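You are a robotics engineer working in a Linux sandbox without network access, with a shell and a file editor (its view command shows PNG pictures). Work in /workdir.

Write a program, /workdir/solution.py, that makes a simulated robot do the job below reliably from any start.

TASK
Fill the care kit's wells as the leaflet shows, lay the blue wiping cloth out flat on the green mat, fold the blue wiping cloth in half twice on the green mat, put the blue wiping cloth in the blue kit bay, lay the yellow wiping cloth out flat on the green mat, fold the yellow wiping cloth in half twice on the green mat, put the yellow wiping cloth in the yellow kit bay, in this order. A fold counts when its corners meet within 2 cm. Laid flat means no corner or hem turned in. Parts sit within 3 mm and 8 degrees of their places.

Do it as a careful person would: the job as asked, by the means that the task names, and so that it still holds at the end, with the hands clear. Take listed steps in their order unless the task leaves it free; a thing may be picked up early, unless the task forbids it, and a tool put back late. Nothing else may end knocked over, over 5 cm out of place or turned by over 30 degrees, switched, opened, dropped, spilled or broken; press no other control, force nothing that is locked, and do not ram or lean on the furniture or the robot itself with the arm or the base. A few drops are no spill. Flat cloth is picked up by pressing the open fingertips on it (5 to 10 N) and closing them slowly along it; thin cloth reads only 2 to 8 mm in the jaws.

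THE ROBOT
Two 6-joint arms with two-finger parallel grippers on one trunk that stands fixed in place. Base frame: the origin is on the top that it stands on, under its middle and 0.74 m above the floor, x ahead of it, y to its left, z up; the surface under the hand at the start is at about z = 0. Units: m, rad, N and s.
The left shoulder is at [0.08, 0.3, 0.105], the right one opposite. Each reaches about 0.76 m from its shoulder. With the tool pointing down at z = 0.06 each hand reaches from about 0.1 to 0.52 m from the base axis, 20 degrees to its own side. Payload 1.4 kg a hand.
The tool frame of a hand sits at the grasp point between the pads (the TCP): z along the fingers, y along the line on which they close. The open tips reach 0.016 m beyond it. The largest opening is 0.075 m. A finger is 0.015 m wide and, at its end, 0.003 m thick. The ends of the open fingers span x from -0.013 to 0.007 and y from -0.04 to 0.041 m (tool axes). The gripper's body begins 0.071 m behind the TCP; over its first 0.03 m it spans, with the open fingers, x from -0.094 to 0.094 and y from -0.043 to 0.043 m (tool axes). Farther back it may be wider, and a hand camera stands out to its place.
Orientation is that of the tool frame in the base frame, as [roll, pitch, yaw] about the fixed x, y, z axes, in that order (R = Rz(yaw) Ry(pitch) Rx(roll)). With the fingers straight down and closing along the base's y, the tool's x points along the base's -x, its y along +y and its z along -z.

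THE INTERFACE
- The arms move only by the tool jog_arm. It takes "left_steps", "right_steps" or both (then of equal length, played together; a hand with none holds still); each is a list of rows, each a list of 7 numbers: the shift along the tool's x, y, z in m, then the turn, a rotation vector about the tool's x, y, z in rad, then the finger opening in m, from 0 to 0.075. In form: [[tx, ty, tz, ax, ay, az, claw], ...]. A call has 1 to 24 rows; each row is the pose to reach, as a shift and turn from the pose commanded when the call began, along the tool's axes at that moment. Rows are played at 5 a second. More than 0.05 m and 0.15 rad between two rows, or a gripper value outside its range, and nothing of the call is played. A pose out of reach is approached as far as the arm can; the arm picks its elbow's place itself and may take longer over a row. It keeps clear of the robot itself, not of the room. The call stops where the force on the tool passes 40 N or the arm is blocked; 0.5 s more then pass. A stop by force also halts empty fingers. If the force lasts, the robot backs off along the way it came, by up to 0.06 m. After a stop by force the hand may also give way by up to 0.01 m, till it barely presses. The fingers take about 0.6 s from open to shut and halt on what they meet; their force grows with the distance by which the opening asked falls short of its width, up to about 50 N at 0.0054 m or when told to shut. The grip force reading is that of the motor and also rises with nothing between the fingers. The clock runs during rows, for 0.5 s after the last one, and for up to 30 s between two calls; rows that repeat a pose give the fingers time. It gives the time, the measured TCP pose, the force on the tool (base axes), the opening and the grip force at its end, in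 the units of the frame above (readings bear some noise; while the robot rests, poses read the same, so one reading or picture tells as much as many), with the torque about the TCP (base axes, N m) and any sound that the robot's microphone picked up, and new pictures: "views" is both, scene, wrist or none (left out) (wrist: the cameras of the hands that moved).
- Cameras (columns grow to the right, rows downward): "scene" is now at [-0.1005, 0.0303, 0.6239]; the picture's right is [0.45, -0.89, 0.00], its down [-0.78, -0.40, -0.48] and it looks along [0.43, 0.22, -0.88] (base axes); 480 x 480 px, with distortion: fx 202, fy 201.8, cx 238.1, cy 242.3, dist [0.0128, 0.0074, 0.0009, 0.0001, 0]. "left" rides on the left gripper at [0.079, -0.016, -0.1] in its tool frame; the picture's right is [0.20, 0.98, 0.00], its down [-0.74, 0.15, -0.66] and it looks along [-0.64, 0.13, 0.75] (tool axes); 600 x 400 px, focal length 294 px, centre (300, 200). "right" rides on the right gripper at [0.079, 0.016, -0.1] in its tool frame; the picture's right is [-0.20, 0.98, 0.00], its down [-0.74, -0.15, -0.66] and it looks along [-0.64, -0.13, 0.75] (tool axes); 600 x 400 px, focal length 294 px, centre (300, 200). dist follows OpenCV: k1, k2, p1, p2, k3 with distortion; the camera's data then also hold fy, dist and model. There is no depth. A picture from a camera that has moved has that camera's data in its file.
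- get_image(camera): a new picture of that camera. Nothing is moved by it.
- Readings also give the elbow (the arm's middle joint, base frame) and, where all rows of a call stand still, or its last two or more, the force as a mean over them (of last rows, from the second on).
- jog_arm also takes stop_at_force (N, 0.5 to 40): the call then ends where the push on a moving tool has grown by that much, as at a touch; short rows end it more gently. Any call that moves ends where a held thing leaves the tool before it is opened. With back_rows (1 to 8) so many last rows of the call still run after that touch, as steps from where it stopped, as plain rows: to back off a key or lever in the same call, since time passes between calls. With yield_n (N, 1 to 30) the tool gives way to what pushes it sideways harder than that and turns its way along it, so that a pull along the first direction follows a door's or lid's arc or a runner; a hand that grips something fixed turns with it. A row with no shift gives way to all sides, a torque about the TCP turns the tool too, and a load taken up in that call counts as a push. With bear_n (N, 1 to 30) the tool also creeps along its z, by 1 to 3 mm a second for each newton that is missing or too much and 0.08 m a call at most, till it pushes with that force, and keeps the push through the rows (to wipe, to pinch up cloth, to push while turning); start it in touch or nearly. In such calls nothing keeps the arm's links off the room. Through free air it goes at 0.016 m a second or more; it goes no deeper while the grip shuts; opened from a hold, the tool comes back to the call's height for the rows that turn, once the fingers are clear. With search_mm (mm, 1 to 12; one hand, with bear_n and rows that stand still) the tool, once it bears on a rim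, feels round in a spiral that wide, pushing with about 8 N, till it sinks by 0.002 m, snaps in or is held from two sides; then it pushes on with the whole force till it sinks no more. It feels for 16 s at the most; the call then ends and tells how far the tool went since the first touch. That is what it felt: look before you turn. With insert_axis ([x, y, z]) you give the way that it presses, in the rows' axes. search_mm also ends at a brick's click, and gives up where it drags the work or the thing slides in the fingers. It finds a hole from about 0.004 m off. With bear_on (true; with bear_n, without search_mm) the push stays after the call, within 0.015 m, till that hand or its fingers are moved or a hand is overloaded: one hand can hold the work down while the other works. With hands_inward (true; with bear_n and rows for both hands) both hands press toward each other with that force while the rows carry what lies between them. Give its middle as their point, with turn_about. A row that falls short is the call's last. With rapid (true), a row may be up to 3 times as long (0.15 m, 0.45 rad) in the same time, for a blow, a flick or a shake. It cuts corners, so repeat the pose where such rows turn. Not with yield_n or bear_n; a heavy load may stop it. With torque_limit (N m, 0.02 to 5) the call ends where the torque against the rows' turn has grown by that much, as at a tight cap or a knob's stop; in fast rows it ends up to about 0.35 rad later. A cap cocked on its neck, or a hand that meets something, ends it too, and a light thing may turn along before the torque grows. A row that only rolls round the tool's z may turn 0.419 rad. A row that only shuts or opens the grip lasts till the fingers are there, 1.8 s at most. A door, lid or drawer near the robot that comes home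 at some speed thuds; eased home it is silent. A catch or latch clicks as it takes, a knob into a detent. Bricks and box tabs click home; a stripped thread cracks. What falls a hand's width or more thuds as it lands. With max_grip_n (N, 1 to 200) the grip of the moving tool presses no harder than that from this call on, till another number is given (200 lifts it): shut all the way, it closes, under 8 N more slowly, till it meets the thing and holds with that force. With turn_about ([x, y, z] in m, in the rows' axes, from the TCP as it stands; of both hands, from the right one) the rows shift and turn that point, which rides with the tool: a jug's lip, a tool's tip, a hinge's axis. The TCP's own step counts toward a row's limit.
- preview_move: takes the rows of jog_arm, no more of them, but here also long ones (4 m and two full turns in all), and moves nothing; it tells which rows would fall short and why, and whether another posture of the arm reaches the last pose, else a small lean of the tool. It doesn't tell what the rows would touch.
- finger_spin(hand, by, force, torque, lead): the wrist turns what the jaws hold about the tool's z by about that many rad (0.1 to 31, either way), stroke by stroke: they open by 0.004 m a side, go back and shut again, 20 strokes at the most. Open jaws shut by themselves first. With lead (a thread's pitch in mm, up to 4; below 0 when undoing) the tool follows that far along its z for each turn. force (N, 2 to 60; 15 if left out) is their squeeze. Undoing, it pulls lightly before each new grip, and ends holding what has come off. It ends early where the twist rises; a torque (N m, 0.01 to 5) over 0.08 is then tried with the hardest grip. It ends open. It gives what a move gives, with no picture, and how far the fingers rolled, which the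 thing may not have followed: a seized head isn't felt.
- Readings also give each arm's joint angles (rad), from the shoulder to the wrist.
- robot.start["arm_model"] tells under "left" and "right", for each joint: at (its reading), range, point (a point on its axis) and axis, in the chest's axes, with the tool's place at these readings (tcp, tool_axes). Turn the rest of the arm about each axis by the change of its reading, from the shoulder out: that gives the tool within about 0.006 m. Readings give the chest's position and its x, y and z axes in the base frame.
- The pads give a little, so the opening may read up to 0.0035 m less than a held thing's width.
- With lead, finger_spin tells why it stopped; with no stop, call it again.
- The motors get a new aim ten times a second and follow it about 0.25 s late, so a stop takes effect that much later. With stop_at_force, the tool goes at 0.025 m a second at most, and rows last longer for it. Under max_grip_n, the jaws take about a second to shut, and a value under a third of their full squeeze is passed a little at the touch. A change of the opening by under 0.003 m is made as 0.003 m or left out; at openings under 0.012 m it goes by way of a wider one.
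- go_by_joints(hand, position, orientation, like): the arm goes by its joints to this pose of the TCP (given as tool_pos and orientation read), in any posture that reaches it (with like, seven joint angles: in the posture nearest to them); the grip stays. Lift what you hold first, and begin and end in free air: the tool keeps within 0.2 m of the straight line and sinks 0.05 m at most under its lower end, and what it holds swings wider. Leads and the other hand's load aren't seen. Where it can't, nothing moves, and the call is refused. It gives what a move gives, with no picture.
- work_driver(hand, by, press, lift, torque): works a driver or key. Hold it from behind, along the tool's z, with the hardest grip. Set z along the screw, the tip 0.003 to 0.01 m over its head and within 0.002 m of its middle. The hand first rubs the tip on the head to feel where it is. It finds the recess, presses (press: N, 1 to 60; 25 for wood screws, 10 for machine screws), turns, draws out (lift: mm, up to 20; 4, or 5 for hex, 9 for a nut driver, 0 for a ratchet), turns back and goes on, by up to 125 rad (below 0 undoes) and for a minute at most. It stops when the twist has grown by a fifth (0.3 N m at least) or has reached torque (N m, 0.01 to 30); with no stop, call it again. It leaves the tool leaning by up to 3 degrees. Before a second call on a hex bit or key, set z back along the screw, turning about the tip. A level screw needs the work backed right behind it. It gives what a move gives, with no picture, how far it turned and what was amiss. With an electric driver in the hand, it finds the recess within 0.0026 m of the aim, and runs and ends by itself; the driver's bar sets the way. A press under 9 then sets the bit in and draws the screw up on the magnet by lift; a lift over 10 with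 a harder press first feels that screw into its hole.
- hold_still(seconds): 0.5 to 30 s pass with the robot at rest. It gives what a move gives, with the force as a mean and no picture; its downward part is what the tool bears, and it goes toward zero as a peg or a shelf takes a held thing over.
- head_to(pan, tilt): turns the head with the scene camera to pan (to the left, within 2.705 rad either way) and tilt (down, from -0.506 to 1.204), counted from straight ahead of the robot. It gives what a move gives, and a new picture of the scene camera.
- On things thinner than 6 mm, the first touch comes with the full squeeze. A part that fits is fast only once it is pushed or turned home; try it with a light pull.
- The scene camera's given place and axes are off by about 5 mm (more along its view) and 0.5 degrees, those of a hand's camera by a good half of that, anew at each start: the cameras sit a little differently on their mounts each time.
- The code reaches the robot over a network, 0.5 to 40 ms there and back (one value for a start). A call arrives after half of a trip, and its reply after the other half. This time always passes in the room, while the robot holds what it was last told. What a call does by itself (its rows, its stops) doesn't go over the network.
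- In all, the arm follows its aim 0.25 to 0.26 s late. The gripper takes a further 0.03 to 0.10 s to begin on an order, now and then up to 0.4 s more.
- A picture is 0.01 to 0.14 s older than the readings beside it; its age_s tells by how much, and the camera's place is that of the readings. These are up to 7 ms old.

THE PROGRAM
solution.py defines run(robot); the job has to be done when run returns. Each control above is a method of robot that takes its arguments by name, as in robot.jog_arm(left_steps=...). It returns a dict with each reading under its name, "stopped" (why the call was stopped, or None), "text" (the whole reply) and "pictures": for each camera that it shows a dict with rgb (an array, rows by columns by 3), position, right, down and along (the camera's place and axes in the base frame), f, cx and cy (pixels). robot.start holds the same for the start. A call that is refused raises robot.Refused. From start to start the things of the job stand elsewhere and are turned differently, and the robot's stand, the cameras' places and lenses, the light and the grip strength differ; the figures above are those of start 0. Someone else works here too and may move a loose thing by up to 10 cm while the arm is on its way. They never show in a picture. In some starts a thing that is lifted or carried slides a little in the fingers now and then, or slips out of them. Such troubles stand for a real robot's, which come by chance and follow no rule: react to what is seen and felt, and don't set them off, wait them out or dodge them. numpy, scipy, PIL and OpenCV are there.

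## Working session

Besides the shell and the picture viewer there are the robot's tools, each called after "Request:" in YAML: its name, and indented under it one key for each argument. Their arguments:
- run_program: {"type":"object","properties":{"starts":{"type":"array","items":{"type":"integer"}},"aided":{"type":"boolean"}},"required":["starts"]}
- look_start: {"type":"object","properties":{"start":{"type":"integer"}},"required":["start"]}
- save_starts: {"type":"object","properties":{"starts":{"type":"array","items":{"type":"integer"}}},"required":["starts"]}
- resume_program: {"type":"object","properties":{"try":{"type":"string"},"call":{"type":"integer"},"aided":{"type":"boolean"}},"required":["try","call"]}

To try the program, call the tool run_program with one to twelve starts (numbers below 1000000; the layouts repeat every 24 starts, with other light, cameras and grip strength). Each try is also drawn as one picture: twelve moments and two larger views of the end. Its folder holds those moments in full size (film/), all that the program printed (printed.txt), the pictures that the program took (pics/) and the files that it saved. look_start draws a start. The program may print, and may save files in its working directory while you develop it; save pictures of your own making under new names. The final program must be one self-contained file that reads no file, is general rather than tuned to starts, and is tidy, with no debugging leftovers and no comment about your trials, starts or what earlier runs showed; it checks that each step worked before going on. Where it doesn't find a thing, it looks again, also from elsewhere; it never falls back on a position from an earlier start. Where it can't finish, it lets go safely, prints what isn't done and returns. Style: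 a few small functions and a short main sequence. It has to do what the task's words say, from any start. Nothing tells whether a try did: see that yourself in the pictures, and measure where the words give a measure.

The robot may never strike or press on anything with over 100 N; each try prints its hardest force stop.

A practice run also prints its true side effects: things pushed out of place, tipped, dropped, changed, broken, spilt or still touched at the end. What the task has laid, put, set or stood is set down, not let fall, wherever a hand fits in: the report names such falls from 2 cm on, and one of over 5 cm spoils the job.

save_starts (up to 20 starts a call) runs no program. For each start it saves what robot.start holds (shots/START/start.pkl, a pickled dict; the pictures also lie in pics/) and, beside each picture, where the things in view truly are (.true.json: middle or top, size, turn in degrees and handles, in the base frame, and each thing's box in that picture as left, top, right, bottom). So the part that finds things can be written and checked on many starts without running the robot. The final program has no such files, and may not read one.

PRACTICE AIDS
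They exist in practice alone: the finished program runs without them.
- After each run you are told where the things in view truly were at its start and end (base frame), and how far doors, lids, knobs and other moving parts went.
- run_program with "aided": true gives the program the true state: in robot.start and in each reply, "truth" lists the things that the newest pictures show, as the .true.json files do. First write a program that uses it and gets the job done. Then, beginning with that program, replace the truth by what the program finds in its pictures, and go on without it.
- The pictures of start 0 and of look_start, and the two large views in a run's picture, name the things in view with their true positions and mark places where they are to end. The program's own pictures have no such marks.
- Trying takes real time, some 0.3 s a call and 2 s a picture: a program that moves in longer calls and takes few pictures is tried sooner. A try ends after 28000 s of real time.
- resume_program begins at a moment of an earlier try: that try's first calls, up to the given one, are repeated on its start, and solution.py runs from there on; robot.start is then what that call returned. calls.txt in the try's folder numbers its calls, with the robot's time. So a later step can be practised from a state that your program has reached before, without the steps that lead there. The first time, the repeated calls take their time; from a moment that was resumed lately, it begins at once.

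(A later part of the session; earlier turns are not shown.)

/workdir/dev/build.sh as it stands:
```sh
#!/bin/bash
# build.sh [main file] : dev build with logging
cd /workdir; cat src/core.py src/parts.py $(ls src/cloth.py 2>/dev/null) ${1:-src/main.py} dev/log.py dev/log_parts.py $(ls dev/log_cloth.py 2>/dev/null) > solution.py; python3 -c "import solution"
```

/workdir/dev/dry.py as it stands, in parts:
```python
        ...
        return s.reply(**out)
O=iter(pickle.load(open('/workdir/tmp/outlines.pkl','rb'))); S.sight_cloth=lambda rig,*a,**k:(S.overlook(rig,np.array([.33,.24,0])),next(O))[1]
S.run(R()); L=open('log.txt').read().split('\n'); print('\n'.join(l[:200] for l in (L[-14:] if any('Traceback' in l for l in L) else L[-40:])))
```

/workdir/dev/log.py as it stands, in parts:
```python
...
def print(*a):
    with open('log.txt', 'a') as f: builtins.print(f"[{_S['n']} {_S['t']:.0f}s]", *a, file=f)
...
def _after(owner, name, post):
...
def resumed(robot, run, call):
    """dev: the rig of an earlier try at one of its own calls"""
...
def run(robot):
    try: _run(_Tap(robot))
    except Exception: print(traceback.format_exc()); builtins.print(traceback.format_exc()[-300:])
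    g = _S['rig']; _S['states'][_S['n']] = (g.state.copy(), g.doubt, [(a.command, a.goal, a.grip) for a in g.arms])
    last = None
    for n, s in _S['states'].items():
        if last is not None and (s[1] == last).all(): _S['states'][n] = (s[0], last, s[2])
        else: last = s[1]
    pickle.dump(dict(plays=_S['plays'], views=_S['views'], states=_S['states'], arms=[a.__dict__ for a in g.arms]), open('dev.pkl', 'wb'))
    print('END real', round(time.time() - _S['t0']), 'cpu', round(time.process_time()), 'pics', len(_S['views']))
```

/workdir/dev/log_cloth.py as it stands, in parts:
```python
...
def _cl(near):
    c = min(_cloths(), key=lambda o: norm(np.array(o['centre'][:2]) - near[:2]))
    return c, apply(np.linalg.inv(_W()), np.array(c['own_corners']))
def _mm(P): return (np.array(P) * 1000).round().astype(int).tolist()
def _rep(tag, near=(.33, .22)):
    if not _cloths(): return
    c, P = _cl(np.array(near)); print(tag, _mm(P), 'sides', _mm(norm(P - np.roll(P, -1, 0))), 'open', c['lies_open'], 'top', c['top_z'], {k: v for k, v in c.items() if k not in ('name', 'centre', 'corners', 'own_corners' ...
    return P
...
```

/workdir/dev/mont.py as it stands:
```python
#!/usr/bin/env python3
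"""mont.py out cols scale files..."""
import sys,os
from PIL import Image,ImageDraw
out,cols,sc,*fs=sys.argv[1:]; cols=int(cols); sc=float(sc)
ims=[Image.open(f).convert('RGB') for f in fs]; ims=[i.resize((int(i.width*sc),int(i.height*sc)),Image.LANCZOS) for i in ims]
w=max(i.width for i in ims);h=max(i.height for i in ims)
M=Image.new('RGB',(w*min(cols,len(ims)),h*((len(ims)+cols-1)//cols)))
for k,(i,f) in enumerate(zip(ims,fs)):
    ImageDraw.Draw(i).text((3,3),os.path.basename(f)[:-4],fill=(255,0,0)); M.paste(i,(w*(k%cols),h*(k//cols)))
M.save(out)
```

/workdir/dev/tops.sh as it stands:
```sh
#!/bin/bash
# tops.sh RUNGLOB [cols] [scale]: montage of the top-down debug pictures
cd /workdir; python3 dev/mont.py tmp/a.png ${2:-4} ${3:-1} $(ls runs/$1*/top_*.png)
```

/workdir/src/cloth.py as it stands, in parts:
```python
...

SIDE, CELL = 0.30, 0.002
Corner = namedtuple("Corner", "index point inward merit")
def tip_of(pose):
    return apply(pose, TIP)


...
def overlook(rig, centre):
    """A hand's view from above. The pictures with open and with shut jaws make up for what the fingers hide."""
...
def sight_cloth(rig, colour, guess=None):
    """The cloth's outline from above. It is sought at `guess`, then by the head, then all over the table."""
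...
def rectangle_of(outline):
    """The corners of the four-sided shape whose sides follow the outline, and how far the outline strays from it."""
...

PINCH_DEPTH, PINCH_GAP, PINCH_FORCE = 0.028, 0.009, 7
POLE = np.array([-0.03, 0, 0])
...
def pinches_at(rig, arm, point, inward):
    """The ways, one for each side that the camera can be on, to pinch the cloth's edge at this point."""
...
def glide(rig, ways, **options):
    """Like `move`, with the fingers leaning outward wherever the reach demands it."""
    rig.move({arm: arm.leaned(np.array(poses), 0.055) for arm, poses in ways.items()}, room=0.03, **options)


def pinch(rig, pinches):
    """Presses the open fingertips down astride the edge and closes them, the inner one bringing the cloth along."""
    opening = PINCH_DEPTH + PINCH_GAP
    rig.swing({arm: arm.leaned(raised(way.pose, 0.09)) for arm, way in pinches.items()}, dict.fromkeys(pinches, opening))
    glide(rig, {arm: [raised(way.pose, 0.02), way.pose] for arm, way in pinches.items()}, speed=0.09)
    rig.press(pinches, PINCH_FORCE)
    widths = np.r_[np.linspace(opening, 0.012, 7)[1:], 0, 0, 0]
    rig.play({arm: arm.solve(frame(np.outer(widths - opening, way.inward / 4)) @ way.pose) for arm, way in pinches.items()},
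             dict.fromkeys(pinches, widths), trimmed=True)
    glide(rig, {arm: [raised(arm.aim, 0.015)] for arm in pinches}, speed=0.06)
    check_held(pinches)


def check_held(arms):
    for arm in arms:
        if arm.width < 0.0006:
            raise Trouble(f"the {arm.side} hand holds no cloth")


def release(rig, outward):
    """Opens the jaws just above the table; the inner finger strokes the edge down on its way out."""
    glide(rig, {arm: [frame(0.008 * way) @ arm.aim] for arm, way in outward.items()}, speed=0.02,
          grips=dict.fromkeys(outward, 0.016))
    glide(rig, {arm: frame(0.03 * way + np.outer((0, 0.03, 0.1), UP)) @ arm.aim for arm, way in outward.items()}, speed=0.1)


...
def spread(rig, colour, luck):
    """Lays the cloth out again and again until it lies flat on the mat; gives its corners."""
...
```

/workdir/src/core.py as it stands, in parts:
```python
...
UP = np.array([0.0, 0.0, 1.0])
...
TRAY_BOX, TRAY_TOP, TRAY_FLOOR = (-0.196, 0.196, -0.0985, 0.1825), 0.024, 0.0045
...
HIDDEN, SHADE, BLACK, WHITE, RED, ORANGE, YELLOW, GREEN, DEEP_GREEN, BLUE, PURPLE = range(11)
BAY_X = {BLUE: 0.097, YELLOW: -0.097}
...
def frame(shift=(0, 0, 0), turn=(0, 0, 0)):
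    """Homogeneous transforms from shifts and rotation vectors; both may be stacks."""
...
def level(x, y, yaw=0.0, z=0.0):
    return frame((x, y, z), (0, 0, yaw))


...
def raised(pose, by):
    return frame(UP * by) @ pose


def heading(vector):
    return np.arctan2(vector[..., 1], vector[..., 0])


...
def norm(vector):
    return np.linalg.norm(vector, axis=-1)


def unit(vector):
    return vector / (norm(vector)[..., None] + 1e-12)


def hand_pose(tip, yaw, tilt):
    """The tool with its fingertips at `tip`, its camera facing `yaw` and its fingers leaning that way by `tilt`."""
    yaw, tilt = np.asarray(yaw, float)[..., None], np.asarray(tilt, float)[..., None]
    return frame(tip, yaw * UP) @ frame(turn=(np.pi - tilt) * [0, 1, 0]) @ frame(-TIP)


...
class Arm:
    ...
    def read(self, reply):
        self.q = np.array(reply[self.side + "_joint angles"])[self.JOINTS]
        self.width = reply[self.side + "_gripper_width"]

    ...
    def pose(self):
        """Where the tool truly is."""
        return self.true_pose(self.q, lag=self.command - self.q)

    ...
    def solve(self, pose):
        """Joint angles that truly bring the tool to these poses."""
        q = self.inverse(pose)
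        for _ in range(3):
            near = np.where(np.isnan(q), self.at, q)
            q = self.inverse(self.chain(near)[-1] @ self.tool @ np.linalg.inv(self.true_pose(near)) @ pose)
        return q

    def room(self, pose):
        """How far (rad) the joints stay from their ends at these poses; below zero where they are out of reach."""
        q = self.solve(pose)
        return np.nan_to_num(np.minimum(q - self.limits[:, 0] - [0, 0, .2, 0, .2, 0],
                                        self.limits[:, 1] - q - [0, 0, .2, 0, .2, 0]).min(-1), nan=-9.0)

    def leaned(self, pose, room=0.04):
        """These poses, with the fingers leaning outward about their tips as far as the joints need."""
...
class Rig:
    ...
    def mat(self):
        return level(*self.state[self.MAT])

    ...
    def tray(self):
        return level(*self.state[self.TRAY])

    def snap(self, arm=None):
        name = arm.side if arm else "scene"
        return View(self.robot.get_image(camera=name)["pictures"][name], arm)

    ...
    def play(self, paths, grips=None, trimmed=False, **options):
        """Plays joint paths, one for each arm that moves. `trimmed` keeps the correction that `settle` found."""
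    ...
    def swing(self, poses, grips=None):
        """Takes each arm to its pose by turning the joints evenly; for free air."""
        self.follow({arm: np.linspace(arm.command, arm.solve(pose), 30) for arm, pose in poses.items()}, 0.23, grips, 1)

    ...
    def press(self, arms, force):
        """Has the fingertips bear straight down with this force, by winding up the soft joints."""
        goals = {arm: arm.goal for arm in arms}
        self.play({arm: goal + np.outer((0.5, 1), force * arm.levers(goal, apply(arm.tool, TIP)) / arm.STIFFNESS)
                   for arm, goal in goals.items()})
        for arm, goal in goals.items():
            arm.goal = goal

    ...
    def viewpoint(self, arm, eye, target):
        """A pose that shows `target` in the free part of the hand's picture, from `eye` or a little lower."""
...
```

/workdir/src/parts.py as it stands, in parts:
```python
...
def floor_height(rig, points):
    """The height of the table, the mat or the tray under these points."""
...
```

Request:
resume_program:
  try: "010_start1"
  call: 163
  aided: true

```text
start 1: the program ran to its end; ended at 385 s after 100 calls; force stops 0; side effects: none; picture: runs/018_start1/film.png
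truly, at the start (base frame, m): cleaner bottle middle [0.227, 0.339, 0.057], turned 70.0 degrees; defoamer bottle middle [0.196, 0.184, 0.045], turned 86.0 degrees; test strip tube middle [0.369, 0.28, 0.039], turned 98.0 degrees; grease pot middle [0.315, 0.38, 0.024], turned 90.0 degrees; drain stopper middle [0.379, 0.145, 0.022], turned 88.0 degrees; fuse case middle [0.228, 0.254, 0.025], turned 106.0 degrees; hand brush middle [0.302, 0.147, 0.024], turned 74.0 degrees; wiping cloth middle [0.378, -0.049, 0.019], its own corners [[0.423, -0.158, 0.024], [0.366, -0.081, 0.001], [0.276, 0.072, 0.003], [0.41, -0.138, 0.039]], 25% lying open; green mat top [0.335, 0.25, 0.002], turned 90.0 degrees; blue kit bay top [0.412, 0.555, 0.004], turned 90.0 degrees; wiping cloth middle [0.166, -0.065, 0.016], its own corners [[0.281, -0.098, 0.003], [0.185, -0.076, 0.001], [0.16, 0.085, 0.011], [0.046, -0.073, 0.003]], 30% lying open; yellow kit bay top [0.218, 0.555, 0.004], turned 90.0 degrees; care kit tray middle [0.315, 0.597, 0.012], turned 90.0 degrees
truly, at the end (base frame, m): grease pot middle [0.32, 0.697, 0.026], turned 100.0 degrees; drain stopper middle [0.385, 0.697, 0.024], turned -172.0 degrees; fuse case middle [0.438, 0.697, 0.027], turned 90.0 degrees; hand brush middle [0.487, 0.697, 0.026], turned 90.0 degrees; wiping cloth middle [0.319, 0.228, 0.004], its own corners [[0.178, 0.377, 0.017], [0.466, 0.368, 0.003], [0.457, 0.075, 0.003], [0.172, 0.094, 0.006]], 99% lying open; green mat top [0.335, 0.25, 0.002], turned 90.0 degrees; blue kit bay top [0.412, 0.555, 0.004], turned 90.0 degrees; wiping cloth middle [0.166, -0.066, 0.016], its own corners [[0.281, -0.098, 0.003], [0.185, -0.076, 0.001], [0.158, 0.085, 0.003], [0.045, -0.073, 0.004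]], 30% lying open; yellow kit bay top [0.218, 0.555, 0.004], turned 90.0 degrees
```

```bash
cd /workdir && cat runs/018*/log.txt | cut -c1-300; dev/tops.sh 018
```

```text
[170 243s] SIGHT v 2 area 0.22 stray 25.0 [[259, 90], [313, -75], [420, -169], [414, 12]] [174, 143, 182, 173]
[170 243s]   truth [[416, -156, 24], [359, -80, 1], [268, 73, 3], [403, -136, 39]] sides [99, 178, 252, 28] open 0.25 top 0.06 
[170 243s] PINCH [('left', [276, 66], 'yaw', 53, 'tilt', 1, 0.0), ('right', [374, -139], 'yaw', -226, 'tilt', 1, 0.0)]
[176 258s]   widths [0.0022, 0.0018]
[189 276s]   release at [[179, 397, 6], [183, 32, 9]] aim [[176, 401, 6], [178, 21, 6]] [0.0022, 0.0018]
[191 278s] REPLY jog_arm None ["left hand out of reach, approached as far as the arm can: row 1 (row 1: the arm would meet the robot's body; short by 0.019 m and 0.0 rad)"]
[193 279s] the robot cut a move short
[204 292s] SIGHT v 6 area 0.37 stray inf
[204 292s]   truth [[205, -13, 20], [335, 166, 16], [187, 389, 18], [358, 169, 3]] sides [222, 267, 278, 239] open 0.42 top 0.027 
[204 292s] PINCH [('left', [193, 390], 'yaw', 29, 'tilt', 5, 0.01), ('right', [346, 172], 'yaw', 85, 'tilt', 22, 0.1)]
[209 302s]   widths [0.0, 0.0014]
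[209 302s] the left hand holds no cloth
[223 316s] SIGHT v 10 area 0.38 stray inf
[223 316s]   truth [[221, -9, 17], [356, 156, 8], [209, 388, 4], [363, 164, 3]] sides [214, 274, 271, 225] open 0.42 top 0.024 
[223 316s] PINCH [('right', [193, 32], 'yaw', -51, 'tilt', 1, 0.0)]
[228 326s]   widths [0.0043]
[230 334s]   release at [[353, 190, 25]] aim [[347, 191, 6]] [0.0043]
[232 336s] REPLY jog_arm None ['right hand out of reach, approached as far as the arm can: row 2 (row 2: the arm would meet the other arm; short by 0.008 m and 0.017 rad)']
[233 337s] the robot cut a move short
[248 354s] SIGHT v 16 area 0.39 stray inf
[248 354s]   truth [[352, 256, 13], [432, 62, 5], [340, -132, 1], [450, 15, 9]] sides [211, 214, 183, 261] open 0.43 top 0.027 
[248 354s] PINCH [('left', [347, 251], 'yaw', -19, 'tilt', 1, 0.0), ('right', [440, 16], 'yaw', 74, 'tilt', 7, 0.01)]
[253 365s]   widths [0.0022, 0.0025]
[257 376s]   release at [[190, 360, 13], [188, 124, 12]] aim [[176, 362, 6], [177, 119, 6]] [0.0022, 0.0025]
[263 385s] SIGHT v 18 area 0.97 stray 11.2 [[155, 87], [456, 79], [461, 370], [172, 384]] [301, 292, 289, 298]
[263 385s]   truth [[169, 378, 17], [457, 370, 3], [449, 77, 3], [164, 95, 6]] sides [288, 293, 286, 283] open 0.99 top 0.017 
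[263 385s] END real 410 cpu 8 pics 19
```

View /workdir/tmp/a.png

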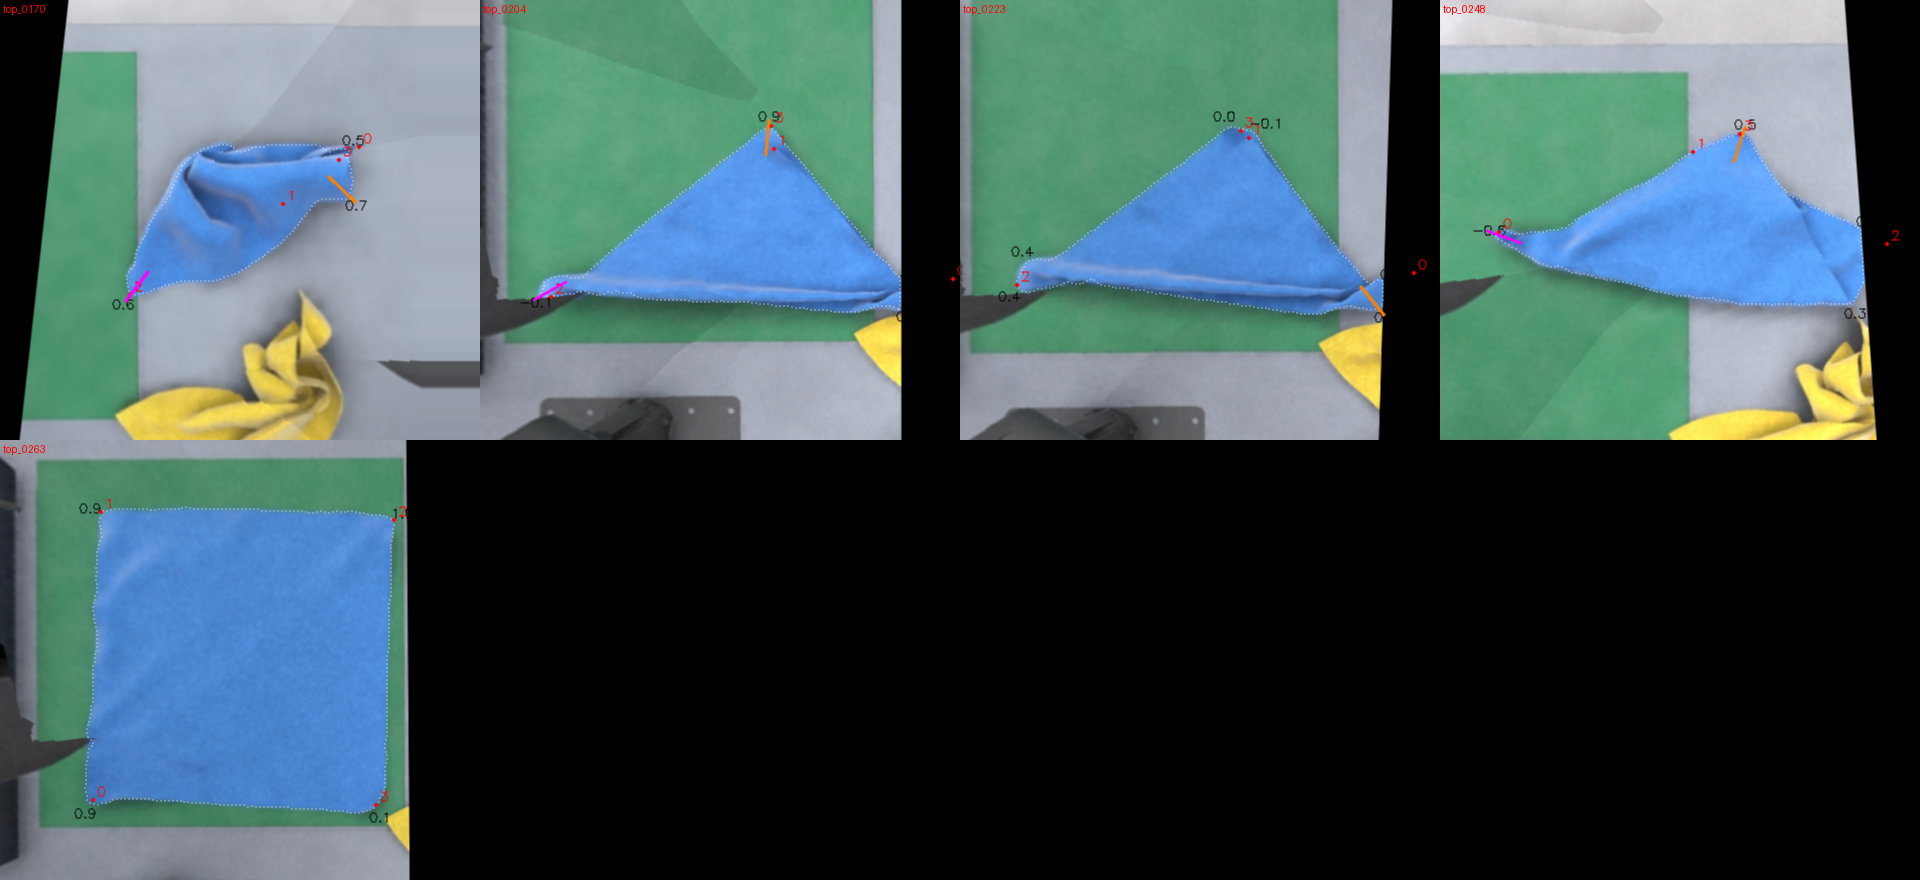

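```bash
cd /workdir
python3 - <<'E'
s=open('src/cloth.py').read()
s=s.replace("SIDE, CELL = 0.30, 0.002","SIDE, CELL = 0.295, 0.002")
s+='''

def in_order(rig, box):
    """The corners as near left, near right, far right, far left."""
    return box[np.argsort((heading(box - box.mean(0)) - heading(rig.mat[:, 1])) % (2 * np.pi))]


def arch(first, last, turn):
    """Hand poses on a low arch from the pose `first` to the point `last`, turning about the vertical on the way."""
    angles = np.linspace(0, np.pi, 11)[1:]
    shares, start = (1 - np.cos(angles)) / 2, np.r_[tip_of(first)[:2], last[2]]
    tips = start + np.outer(shares, last - start) + np.outer(0.36 * norm(last - start) * np.sin(angles) ** 1.5, UP)
    return hand_pose(tips, heading(first[:, 1]) - np.pi / 2 + turn * angles / np.pi, 0)


def fold_across(rig, box):
    """Brings the near corners on to the far ones, a hand on each."""
    inward = unit(box.mean(0) - box)
    pinches = {arm: min(pinches_at(rig, arm, box[index], inward[index]), key=lambda way: way.pose[1, 0])
               for index, arm in enumerate(rig.arms)}
    pinch(rig, pinches)
    glide(rig, {arm: arch(arm.aim, box[index] + 0.016 * inward[index] + 0.004 * UP, turn)
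                for arm, index, turn in zip(rig.arms, (3, 2), (1.2, -1.4))}, speed=0.1)
    release(rig, {rig.left: -inward[3], rig.right: -inward[2]})
'''
open('src/cloth.py','w').write(s)
E
cat > dev/m_c6.py <<'E'


def run(robot):
    rig = resumed(robot, '018_start1', 263)
    box = in_order(rig, np.array([[155, 87, 4], [456, 79, 4], [461, 370, 4], [172, 384, 4]]) / 1000 + [[.006, .006, 0], [0, 0, 0], [0, 0, 0], [0, 0, 0]])
    rig.snap(); _rep('before')
    global release
    rel = release
    def release(rig, o):
        rig.snap(rig.left); rig.snap(rig.right); rig.snap(); _rep('before release'); rel(rig, o); rig.snap(rig.left); rig.snap(rig.right)
    _after(None, 'pinch', lambda *a: (rig.snap(rig.left), rig.snap(rig.right), rig.snap(), _rep('pinched'), print([_mm(tip_of(m.pose)) for m in rig.arms])))
    fold_across(rig, box)
    sight_cloth(rig, BLUE, np.array([.39, .23, 0]))
E
dev/build.sh dev/m_c6.py && python3 dev/dry.py
```

```text
[264 0s] before [[416, -156, 24], [359, -80, 1], [268, 73, 3], [403, -136, 39]] sides [99, 178, 252, 28] open 0.25 top 0.06 
[264 0s] PINCH [('left', [178, 377], 'yaw', 43, 'tilt', 17, 0.06), ('right', [168, 99], 'yaw', -228, 'tilt', 1, 0.0)]
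[269 10s]   widths [0.003, 0.003]
[272 10s] pinched [[416, -156, 24], [359, -80, 1], [268, 73, 3], [403, -136, 39]] sides [99, 178, 252, 28] open 0.25 top 0.06 
[272 10s] [[172, 384, 17], [161, 93, 17]]
[276 15s] before release [[416, -156, 24], [359, -80, 1], [268, 73, 3], [403, -136, 39]] sides [99, 178, 252, 28] open 0.25 top 0.06 
[276 15s]   release at [[449, 359, 8], [445, 91, 8]] aim [[449, 359, 8], [445, 91, 8]] [0.003, 0.003]
[284 21s] END real 1 cpu 2 pics 11
```

Request:
resume_program:
  try: "018_start1"
  call: 263
  aided: true

```text
start 1: the program ran to its end; ended at 408 s after 21 calls; force stops 0; side effects: none; picture: runs/019_start1/film.png
truly, at the start (base frame, m): cleaner bottle middle [0.227, 0.339, 0.057], turned 70.0 degrees; defoamer bottle middle [0.196, 0.184, 0.045], turned 86.0 degrees; test strip tube middle [0.369, 0.28, 0.039], turned 98.0 degrees; grease pot middle [0.315, 0.38, 0.024], turned 90.0 degrees; drain stopper middle [0.379, 0.145, 0.022], turned 88.0 degrees; fuse case middle [0.228, 0.254, 0.025], turned 106.0 degrees; hand brush middle [0.302, 0.147, 0.024], turned 74.0 degrees; wiping cloth middle [0.378, -0.049, 0.019], its own corners [[0.423, -0.158, 0.024], [0.366, -0.081, 0.001], [0.276, 0.072, 0.003], [0.41, -0.138, 0.039]], 25% lying open; green mat top [0.335, 0.25, 0.002], turned 90.0 degrees; blue kit bay top [0.412, 0.555, 0.004], turned 90.0 degrees; wiping cloth middle [0.166, -0.065, 0.016], its own corners [[0.281, -0.098, 0.003], [0.185, -0.076, 0.001], [0.16, 0.085, 0.011], [0.046, -0.073, 0.003]], 30% lying open; yellow kit bay top [0.218, 0.555, 0.004], turned 90.0 degrees; care kit tray middle [0.315, 0.597, 0.012], turned 90.0 degrees
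truly, at the end (base frame, m): cleaner bottle middle [0.153, 0.696, 0.059], turned 90.0 degrees; defoamer bottle middle [0.211, 0.697, 0.047], turned 116.0 degrees; hand brush middle [0.487, 0.697, 0.026], turned 90.0 degrees; wiping cloth middle [0.397, 0.226, 0.005], its own corners [[0.486, 0.352, 0.019], [0.446, 0.372, 0.003], [0.447, 0.087, 0.003], [0.467, 0.079, 0.012]], 55% lying open; green mat top [0.335, 0.25, 0.002], turned 90.0 degrees; blue kit bay top [0.412, 0.555, 0.004], turned 90.0 degrees; wiping cloth middle [0.166, -0.066, 0.016], its own corners [[0.281, -0.098, 0.003], [0.185, -0.076, 0.001], [0.158, 0.085, 0.003], [0.045, -0.073, 0.004]], 30% lying open
```

```bash
cd /workdir && cat runs/019*/log.txt | cut -c1-300; python3 dev/mont.py tmp/a.png 4 0.8 $(ls runs/019*/pics/*png | grep -v scene | tail -8 | head -6) runs/019*/top*png
```

```text
[264 0s] before [[169, 378, 17], [457, 370, 3], [449, 77, 3], [164, 95, 6]] sides [288, 293, 286, 283] open 0.99 top 0.017 
[264 0s] PINCH [('left', [178, 377], 'yaw', 43, 'tilt', 17, 0.06), ('right', [168, 99], 'yaw', -228, 'tilt', 1, 0.0)]
[269 396s]   widths [0.0022, 0.0022]
[272 396s] pinched [[166, 367, 29], [437, 373, 5], [439, 87, 4], [167, 106, 12]] sides [272, 286, 273, 262] open 0.97 top 0.029 
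[272 396s] [[169, 370, 18], [165, 107, 14]]
[276 401s] before release [[451, 345, 21], [437, 374, 3], [439, 88, 3], [436, 95, 15]] sides [37, 286, 14, 251] open 0.51 top 0.024 
[276 401s]   release at [[449, 354, 12], [441, 100, 23]] aim [[449, 359, 8], [445, 91, 8]] [0.0022, 0.0025]
[284 408s] SIGHT v 10 area 0.54 stray 13.2 [[304, 85], [472, 70], [473, 368], [321, 384]] [168, 298, 153, 300]
[284 408s]   truth [[477, 354, 19], [437, 374, 3], [439, 89, 3], [459, 81, 12]] sides [47, 285, 23, 274] open 0.55 top 0.019 
[284 408s] END real 423 cpu 1 pics 11
```

View /workdir/tmp/a.png

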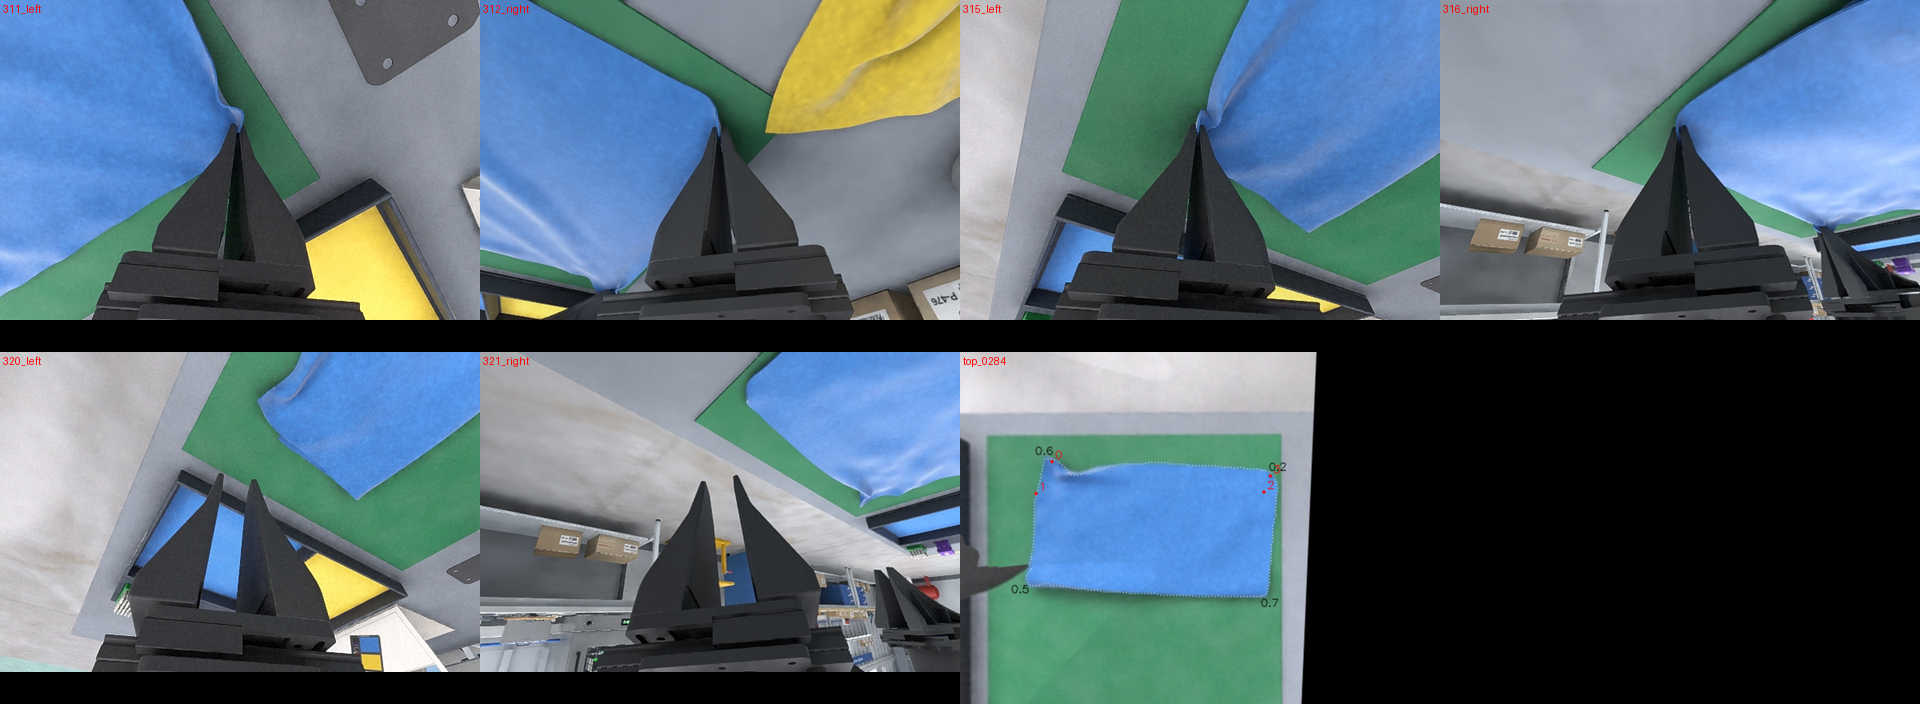

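```bash
cd /workdir
cat > dev/pv.py <<'E'


def pinch_v(rig, spots, opening, out, force, slide, rows=6, across=False):
    """spots: arm -> (edge point, inward dir, yaw). out: how far the outer finger starts outside. slide: 1 inner fixed, -1 outer fixed"""
    poses = {}
    for arm, (p, inw, yaw) in spots.items():
        tip = p + inw * (opening / 2 * (not across) - out); tip[2] = floor_height(rig, tip)
        ps = hand_pose(tip, yaw + across * np.pi / 2, np.radians(np.arange(0, 40.)))
        poses[arm] = ps[(np.minimum(arm.room(ps), arm.room(raised(ps, .02))) > .06).argmax()]
    rig.swing({arm: arm.leaned(raised(pose, 0.05)) for arm, pose in poses.items()}, dict.fromkeys(poses, opening))
    glide(rig, {arm: [pose] for arm, pose in poses.items()}, speed=0.1)
    rig.press(poses, force)
    widths = np.r_[np.linspace(opening, 0.012, rows + 1)[1:], 0, 0, 0]
    rig.play({arm: arm.solve(frame(np.outer(opening - widths, slide * spots[arm][1] / 2)) @ pose)
              for arm, pose in poses.items()}, dict.fromkeys(poses, widths), trimmed=True)
E
cat dev/pv.py - > dev/m_c7.py <<'E'


def run(robot):
    rig = resumed(robot, '019_start1', 284); L, R = rig.arms
    rig.swing({R: rig.viewpoint(R, (.16, .1, .22), (.38, .22, .03))})
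    for k, var in enumerate(((.036, .006, 7, 0), (.036, .006, 7, 1), (.05, -.005, 7, 0, 8), (.05, -.015, 7, 0, 8, True), (.05, .006, 10, .5, 8), (.036, .006, 7, -1))):
        rig.snap(); P = _cl(np.array((.38, .22)))[1]; s = 1 if k % 2 == 0 else -1
        p = np.array((.385, P[1, 1] + .004 if s > 0 else P[2, 1] - .003, 0))
        try:
            pinch_v(rig, {L: (p, np.array((0, -s, 0.)), 0)}, *var); low = L.aim; w = L.width; rig.snap(L)
            glide(rig, {L: [frame((0, -s * .05, .09)) @ L.aim]}); rig.snap(R); _rep(f'{var} {w} {L.width}')
            glide(rig, {L: [hand_pose(p + (0, -s * .025, .008), 0, 0)]})
        except Trouble as t: print(var, t)
        release(rig, {L: np.array((0, s, 0.))}); rig.snap(); _rep('   back')
E
dev/build.sh dev/m_c7.py && python3 dev/dry.py | tail -3
```

```text
[291 10s] END real 0 cpu 0 pics 2
```

Request:
resume_program:
  try: "019_start1"
  call: 284
  aided: true

```text
start 1: the program ran to its end; ended at 435 s after 19 calls; force stops 0; side effects: none; picture: runs/020_start1/film.png
truly, at the start (base frame, m): cleaner bottle middle [0.227, 0.339, 0.057], turned 70.0 degrees; defoamer bottle middle [0.196, 0.184, 0.045], turned 86.0 degrees; test strip tube middle [0.369, 0.28, 0.039], turned 98.0 degrees; grease pot middle [0.315, 0.38, 0.024], turned 90.0 degrees; drain stopper middle [0.379, 0.145, 0.022], turned 88.0 degrees; fuse case middle [0.228, 0.254, 0.025], turned 106.0 degrees; hand brush middle [0.302, 0.147, 0.024], turned 74.0 degrees; wiping cloth middle [0.378, -0.049, 0.019], its own corners [[0.423, -0.158, 0.024], [0.366, -0.081, 0.001], [0.276, 0.072, 0.003], [0.41, -0.138, 0.039]], 25% lying open; green mat top [0.335, 0.25, 0.002], turned 90.0 degrees; blue kit bay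 top [0.412, 0.555, 0.004], turned 90.0 degrees; wiping cloth middle [0.166, -0.065, 0.016], its own corners [[0.281, -0.098, 0.003], [0.185, -0.076, 0.001], [0.16, 0.085, 0.011], [0.046, -0.073, 0.003]], 30% lying open; yellow kit bay top [0.218, 0.555, 0.004], turned 90.0 degrees; care kit tray middle [0.315, 0.597, 0.012], turned 90.0 degrees
truly, at the end (base frame, m): cleaner bottle middle [0.153, 0.696, 0.059], turned 90.0 degrees; defoamer bottle middle [0.211, 0.697, 0.047], turned 116.0 degrees; test strip tube middle [0.261, 0.697, 0.041], turned 128.0 degrees; grease pot middle [0.32, 0.697, 0.026], turned 100.0 degrees; drain stopper middle [0.385, 0.697, 0.024], turned -172.0 degrees; fuse case middle [0.438, 0.697, 0.027], turned 90.0 degrees; hand brush middle [0.487, 0.697, 0.026], turned 90.0 degrees; wiping cloth middle [0.396, 0.236, 0.006], its own corners [[0.483, 0.372, 0.013], [0.442, 0.376, 0.003], [0.444, 0.087, 0.003], [0.464, 0.094, 0.012]], 53% lying open; green mat top [0.335, 0.25, 0.002], turned 90.0 degrees; blue kit bay top [0.412, 0.555, 0.004], turned 90.0 degrees; wiping cloth middle [0.166, -0.066, 0.016], its own corners [[0.281, -0.098, 0.003], [0.185, -0.076, 0.001], [0.158, 0.085, 0.003], [0.045, -0.073, 0.004]], 30% lying open; yellow kit bay top [0.218, 0.555, 0.004], turned 90.0 degrees
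          for arm, path in paths.items()}, grips, **options)
               ^^^^^^^^^^^^^^^^^^^^^^^^^^^^^^^^^^^^^^^^^^^^^^^^^^
  File "solution.py", line 1218, in g
    out = f(*a, **k)
  File "solution.py", line 444, in play
    raise Trouble(stopped)
<run_path>.Trouble: the robot cut a move short
```

```bash
cd /workdir && cat runs/020*/log.txt | grep -v 'release at' | cut -c1-200; python3 dev/mont.py tmp/a.png 4 0.8 $(ls runs/020*/pics/*png | grep -v scene | tail -12)
```

```text
[293 425s] (0.036, 0.006, 7, 0) 0.0058 0.0022 [[477, 321, 91], [433, 335, 85], [436, 89, 3], [456, 96, 12]] sides [47, 259, 23, 239] open 0.43 top 0.105 
[297 430s]    back [[474, 374, 13], [433, 378, 3], [436, 89, 3], [456, 96, 12]] sides [42, 289, 23, 279] open 0.53 top 0.022 
[299 432s] REPLY jog_arm None ['left hand out of reach, approached as far as the arm can: row 7 (row 7: the arm would meet the other arm; short by 0.01 m and 0.0 rad)']
[300 432s] (0.036, 0.006, 7, 1) the robot cut a move short
[302 434s] REPLY jog_arm None ['left hand out of reach, approached as far as the arm can: row 1 (row 1: the arm would meet the other arm; short by 0.014 m and 0.0 rad)']
[303 435s] Traceback (most recent call last):
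  File "solution.py", line 1248, in run
    try: _run(_Tap(robot))
         ~~~~^^^^^^^^^^^^^
  File "solution.py", line 1191, in run
    release(rig, {L: np.array((0, s, 0.))}); rig.snap(); _rep('   back')
    ~~~~~~~^^^^^^^^^^^^^^^^^^^^^^^^^^^^^^^^
  File "solution.py", line 1314, in release
                                                                                                                                                    ~~~~~~~~^^^^^^^^^^^^^^^^^^^^^^^
  File "solution.py", line 1040, in release
    glide(rig, {arm: frame(0.03 * way + np.outer((0, 0.03, 0.1), UP)) @ arm.aim for arm, way in outward.items()}, speed=0.1)
    ~~~~~^^^^^^^^^^^^^^^^^^^^^^^^^^^^^^^^^^^^^^^^^^^^^^^^^^^^^^^^^^^^^^^^^^^^^^^^^^^^^^^^^^^^^^^^^^^^^^^^^^^^^^^^^^^^^^^^^^^
  File "solution.py", line 1014, in glide
    rig.move({arm: arm.leaned(np.array(poses), 0.055) for arm, poses in ways.items()}, room=0.03, **options)
    ~~~~~~~~^^^^^^^^^^^^^^^^^^^^^^^^^^^^^^^^^^^^^^^^^^^^^^^^^^^^^^^^^^^^^^^^^^^^^^^^^^^^^^^^^^^^^^^^^^^^^^^^
  File "solution.py", line 461, in move
    self.follow({arm: np.vstack([arm.goal, arm.solve(way if room is None else arm.leaned(way, room))])
    ~~~~~~~~~~~^^^^^^^^^^^^^^^^^^^^^^^^^^^^^^^^^^^^^^^^^^^^^^^^^^^^^^^^^^^^^^^^^^^^^^^^^^^^^^^^^^^^^^^
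                 for arm, way in poses.items()}, **options)
                 ^^^^^^^^^^^^^^^^^^^^^^^^^^^^^^^^^^^^^^^^^^
  File "solution.py", line 455, in follow
    self.play({arm: np.transpose([np.interp(ticks, clock, angles) for angles in path.T])
    ~~~~~~~~~^^^^^^^^^^^^^^^^^^^^^^^^^^^^^^^^^^^^^^^^^^^^^^^^^^^^^^^^^^^^^^^^^^^^^^^^^^^
               for arm, path in paths.items()}, grips, **options)
               ^^^^^^^^^^^^^^^^^^^^^^^^^^^^^^^^^^^^^^^^^^^^^^^^^^
  File "solution.py", line 1218, in g
    out = f(*a, **k)
  File "solution.py", line 444, in play
    raise Trouble(stopped)
<run_path>.Trouble: the robot cut a move short

[303 435s] END real 116 cpu 1 pics 5
```

View /workdir/tmp/a.png

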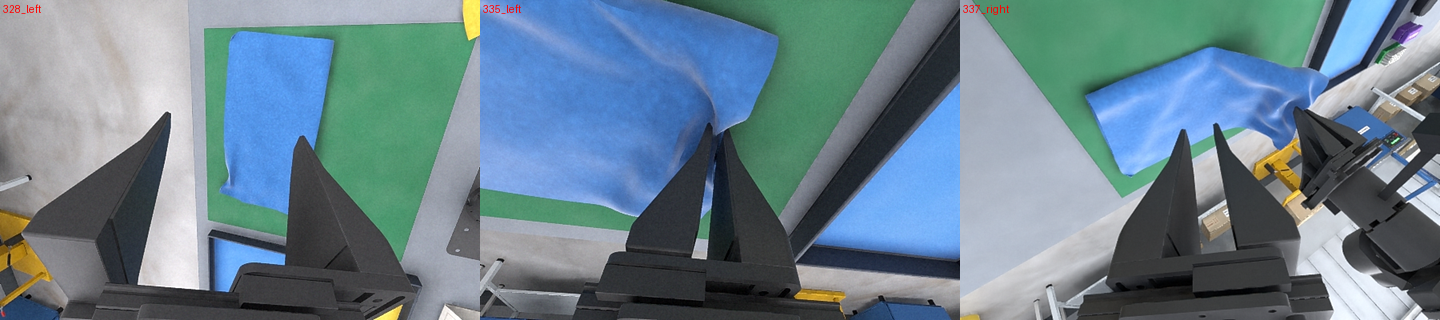

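```bash
cd /workdir && python3 - <<'E'
s=open('dev/log.py').read()
s=s.replace("except Exception: print(traceback.format_exc()); builtins.print(traceback.format_exc()[-300:])","except Exception as e: print('Traceback', ' > '.join(f'{f.name}:{f.lineno}' for f in traceback.extract_tb(e.__traceback__) if f.name != 'g'), repr(e))")
open('dev/log.py','w').write(s)
s=open('src/cloth.py').read()
s=s.replace("0.028, 0.009, 7","0.028, 0.007, 7")
a=s.index("    widths = np.r_[np.linspace(opening"); b=s.index("def check_held")
s=s[:a]+'''    widths = np.r_[np.linspace(opening, 0.012, 7)[1:], 0, 0, 0]
    rig.play({arm: np.tile(arm.goal, (len(widths), 1)) for arm in pinches}, dict.fromkeys(pinches, widths), trimmed=True)
    glide(rig, {arm: [frame(0.012 * (UP + way.inward)) @ arm.aim] for arm, way in pinches.items()}, speed=0.06)
    check_held(pinches)


'''+s[b:]
s+='''

def fold_along(rig, box):
    """Brings the left edge on to the right one, held at its middle."""
    arm, first, last = rig.left, box[[0, 3]].mean(0), box[[1, 2]].mean(0)
    way = unit(last - first)
    pinch(rig, {arm: min(pinches_at(rig, arm, first, way), key=lambda each: each.cost)})
    glide(rig, {arm: arch(arm.aim, last - 0.022 * way + 0.004 * UP, 0)}, speed=0.1)
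    release(rig, {arm: way})


def put_in_bay(rig, colour, box):
    """Lifts the folded cloth by the middle of its last fold and trails it into its bay."""
    arm, spine, hems = rig.left, box[[0, 3]].mean(0), box[[1, 2]].mean(0)
    pinch(rig, {arm: min(pinches_at(rig, arm, spine, unit(hems - spine)), key=lambda each: each.cost)})
    bay = rig.tray @ level(BAY_X[colour], 0, 0, TRAY_FLOOR)
    lift = [frame(share * (hems - spine) + height * UP) @ arm.aim for share, height in ((0.2, 0.07), (0.55, 0.14))]
    glide(rig, {arm: [*lift, bay @ hand_pose((0, -0.075, 0.17), 0, 0)]}, speed=0.1, rest=3)
    glide(rig, {arm: bay @ hand_pose([(0, -0.072, 0.135), (0, -0.01, 0.095), (0, 0.04, 0.04), (0, 0.052, 0.008)], 0, 0)}, speed=0.07)
    release(rig, {arm: rig.tray[:3, 1]}, 0.012)
'''
s=s.replace("def release(rig, outward):","def release(rig, outward, stroke=0.03):").replace("frame(0.03 * way + np.outer((0, 0.03, 0.1), UP))","frame(stroke * way + np.outer((0, 0.03, 0.1), UP))")
open('src/cloth.py','w').write(s)
E
cat > dev/m_c8.py <<'E'


def run(robot):
    rig = resumed(robot, '019_start1', 284); L, R = rig.arms
    for i, out, yaw in ((0, unit(np.array((1., .3, 0))), -1.2), (3, unit(np.array((1., -1, 0))), .78)):
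        rig.snap(); P = _cl(np.array((.38, .22)))[1]; p = P[i] * [1, 1, 0] + (0, 0, .002) - .002 * out
        pose = L.leaned(hand_pose(p, yaw, 0), .08)
        rig.swing({L: L.leaned(raised(pose, .06))}, {L: 0}); glide(rig, {L: [pose]}, speed=.08); rig.press([L], 4); rig.snap(L); rig.snap(); _rep('pressing')
        glide(rig, {L: [raised(pose, .06)]}, speed=.08); rig.snap(L); rig.snap(); _rep('pressed')
    box = in_order(rig, rectangle_of(sight_cloth(rig, BLUE, np.array([.39, .23, 0])))[0])
    global release
    rel = release
    def release(rig, o, *a):
        rig.snap(rig.left); rig.snap(); _rep('before release', tip_of(L.aim)); rel(rig, o, *a); rig.snap(rig.left)
    _after(None, 'pinch', lambda *a: (rig.snap(rig.left), rig.snap(), _rep('pinched'), print([_mm(tip_of(m.pose)) for m in rig.arms])))
    fold_along(rig, box)
    box = in_order(rig, rectangle_of(sight_cloth(rig, BLUE, np.array([.39, .16, 0])))[0])
    put_in_bay(rig, BLUE, box)
    overlook(rig, np.array([.4, .555, 0])); _rep('end', (.4, .55))
E
dev/build.sh dev/m_c8.py; sed -i "s#O=iter(pickle.load(open('/workdir/tmp/outlines.pkl','rb')))#O=iter(pickle.load(open('/workdir/tmp/outlines.pkl','rb'))[int(os.environ.get('FROM',0)):])#" dev/dry.py; FROM=7 python3 dev/dry.py | tail -3
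```

```text
[342 66s] end [[416, -156, 24], [359, -80, 1], [268, 73, 3], [403, -136, 39]] sides [99, 178, 252, 28] open 0.25 top 0.06 
[342 66s] END real 1 cpu 2 pics 26
```

Request:
resume_program:
  try: "019_start1"
  call: 284
  aided: true

```text
start 1: the program ran to its end; ended at 484 s after 58 calls; force stops 0; side effects: none; picture: runs/021_start1/film.png
truly, at the start (base frame, m): cleaner bottle middle [0.227, 0.339, 0.057], turned 70.0 degrees; defoamer bottle middle [0.196, 0.184, 0.045], turned 86.0 degrees; test strip tube middle [0.369, 0.28, 0.039], turned 98.0 degrees; grease pot middle [0.315, 0.38, 0.024], turned 90.0 degrees; drain stopper middle [0.379, 0.145, 0.022], turned 88.0 degrees; fuse case middle [0.228, 0.254, 0.025], turned 106.0 degrees; hand brush middle [0.302, 0.147, 0.024], turned 74.0 degrees; wiping cloth middle [0.378, -0.049, 0.019], its own corners [[0.423, -0.158, 0.024], [0.366, -0.081, 0.001], [0.276, 0.072, 0.003], [0.41, -0.138, 0.039]], 25% lying open; green mat top [0.335, 0.25, 0.002], turned 90.0 degrees; blue kit bay top [0.412, 0.555, 0.004], turned 90.0 degrees; wiping cloth middle [0.166, -0.065, 0.016], its own corners [[0.281, -0.098, 0.003], [0.185, -0.076, 0.001], [0.16, 0.085, 0.011], [0.046, -0.073, 0.003]], 30% lying open; yellow kit bay top [0.218, 0.555, 0.004], turned 90.0 degrees; care kit tray middle [0.315, 0.597, 0.012], turned 90.0 degrees
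truly, at the end (base frame, m): cleaner bottle middle [0.153, 0.696, 0.059], turned 90.0 degrees; defoamer bottle middle [0.211, 0.697, 0.047], turned 116.0 degrees; test strip tube middle [0.261, 0.697, 0.041], turned 128.0 degrees; grease pot middle [0.32, 0.697, 0.026], turned 100.0 degrees; drain stopper middle [0.385, 0.697, 0.024], turned -172.0 degrees; fuse case middle [0.438, 0.697, 0.027], turned 90.0 degrees; hand brush middle [0.487, 0.697, 0.026], turned 90.0 degrees; wiping cloth middle [0.414, 0.556, 0.012], its own corners [[0.5, 0.485, 0.019], [0.465, 0.497, 0.017], [0.475, 0.49, 0.005], [0.485, 0.495, 0.012]], 26% lying open; green mat top [0.335, 0.25, 0.002], turned 90.0 degrees; blue kit bay top [0.412, 0.555, 0.004], turned 90.0 degrees; wiping cloth middle [0.166, -0.066, 0.016], its own corners [[0.281, -0.098, 0.003], [0.185, -0.076, 0.001], [0.158, 0.085, 0.003], [0.045, -0.073, 0.004]], 30% lying open; yellow kit bay top [0.218, 0.555, 0.004], turned 90.0 degrees; care kit tray middle [0.315, 0.597, 0.012], turned 90.0 degrees
```

```bash
cd /workdir && cat runs/021*/log.txt | cut -c1-200; python3 dev/mont.py tmp/a.png 4 0.8 $(ls runs/021*/pics/*png | grep -v scene | tail -16)
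```

```text
[290 415s] pressing [[477, 354, 2], [437, 374, 3], [439, 89, 3], [459, 81, 12]] sides [45, 285, 23, 274] open 0.55 top 0.018 
[293 416s] pressed [[482, 355, 3], [437, 374, 3], [439, 89, 3], [459, 81, 12]] sides [49, 285, 23, 275] open 0.55 top 0.017 
[299 423s] pressing [[482, 355, 3], [437, 374, 3], [439, 89, 3], [462, 79, 11]] sides [49, 285, 26, 277] open 0.55 top 0.017 
[302 424s] pressed [[482, 355, 3], [437, 374, 3], [439, 89, 3], [460, 81, 12]] sides [49, 285, 24, 275] open 0.55 top 0.017 
[306 427s] SIGHT v 11 area 0.54 stray 12.4 [[306, 85], [471, 70], [473, 367], [319, 385]] [166, 297, 156, 300]
[306 427s]   truth [[482, 355, 3], [437, 374, 3], [439, 89, 3], [460, 81, 12]] sides [49, 285, 24, 275] open 0.55 top 0.017 
[306 427s] PINCH [('left', [396, 366], 'yaw', -1, 'tilt', 1, 0.0)]
[311 442s]   widths [0.0022]
[313 442s] pinched [[469, 377, 25], [429, 369, 20], [437, 89, 3], [460, 96, 12]] sides [41, 281, 26, 281] open 0.51 top 0.034 
[313 442s] [[394, 355, 14], [359, -300, 198]]
[316 446s] before release [[470, 90, 33], [432, 102, 20], [438, 88, 3], [460, 96, 12]] sides [42, 23, 25, 24] open 0.26 top 0.068 
[316 446s]   release at [[390, 100, 15]] aim [[389, 100, 8]] [0.0022]
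[323 453s] SIGHT v 18 area 0.28 stray 16.8 [[311, 221], [307, 78], [471, 67], [475, 230]] [142, 164, 163, 165]
[323 453s]   truth [[472, 79, 21], [430, 89, 15], [438, 88, 3], [462, 94, 11]] sides [44, 14, 26, 21] open 0.28 top 0.046 
[323 453s] PINCH [('left', [393, 215], 'yaw', -2, 'tilt', 1, 0.0)]
[328 463s]   widths [0.0032]
[330 463s] pinched [[481, 98, 14], [437, 104, 13], [438, 88, 3], [464, 98, 11]] sides [44, 19, 29, 17] open 0.25 top 0.039 
[330 463s] [[389, 204, 14], [359, -300, 198]]
[335 474s] before release [[490, 484, 18], [455, 493, 17], [466, 492, 5], [475, 497, 12]] sides [36, 16, 12, 21] open 0.26 top 0.044 
[335 474s]   release at [[406, 608, 20]] aim [[402, 608, 12]] [0.0032]
[342 484s] end [[490, 487, 19], [455, 499, 17], [465, 492, 5], [475, 497, 12]] sides [37, 17, 13, 19] open 0.26 top 0.043 
[342 484s] END real 210 cpu 2 pics 26
```

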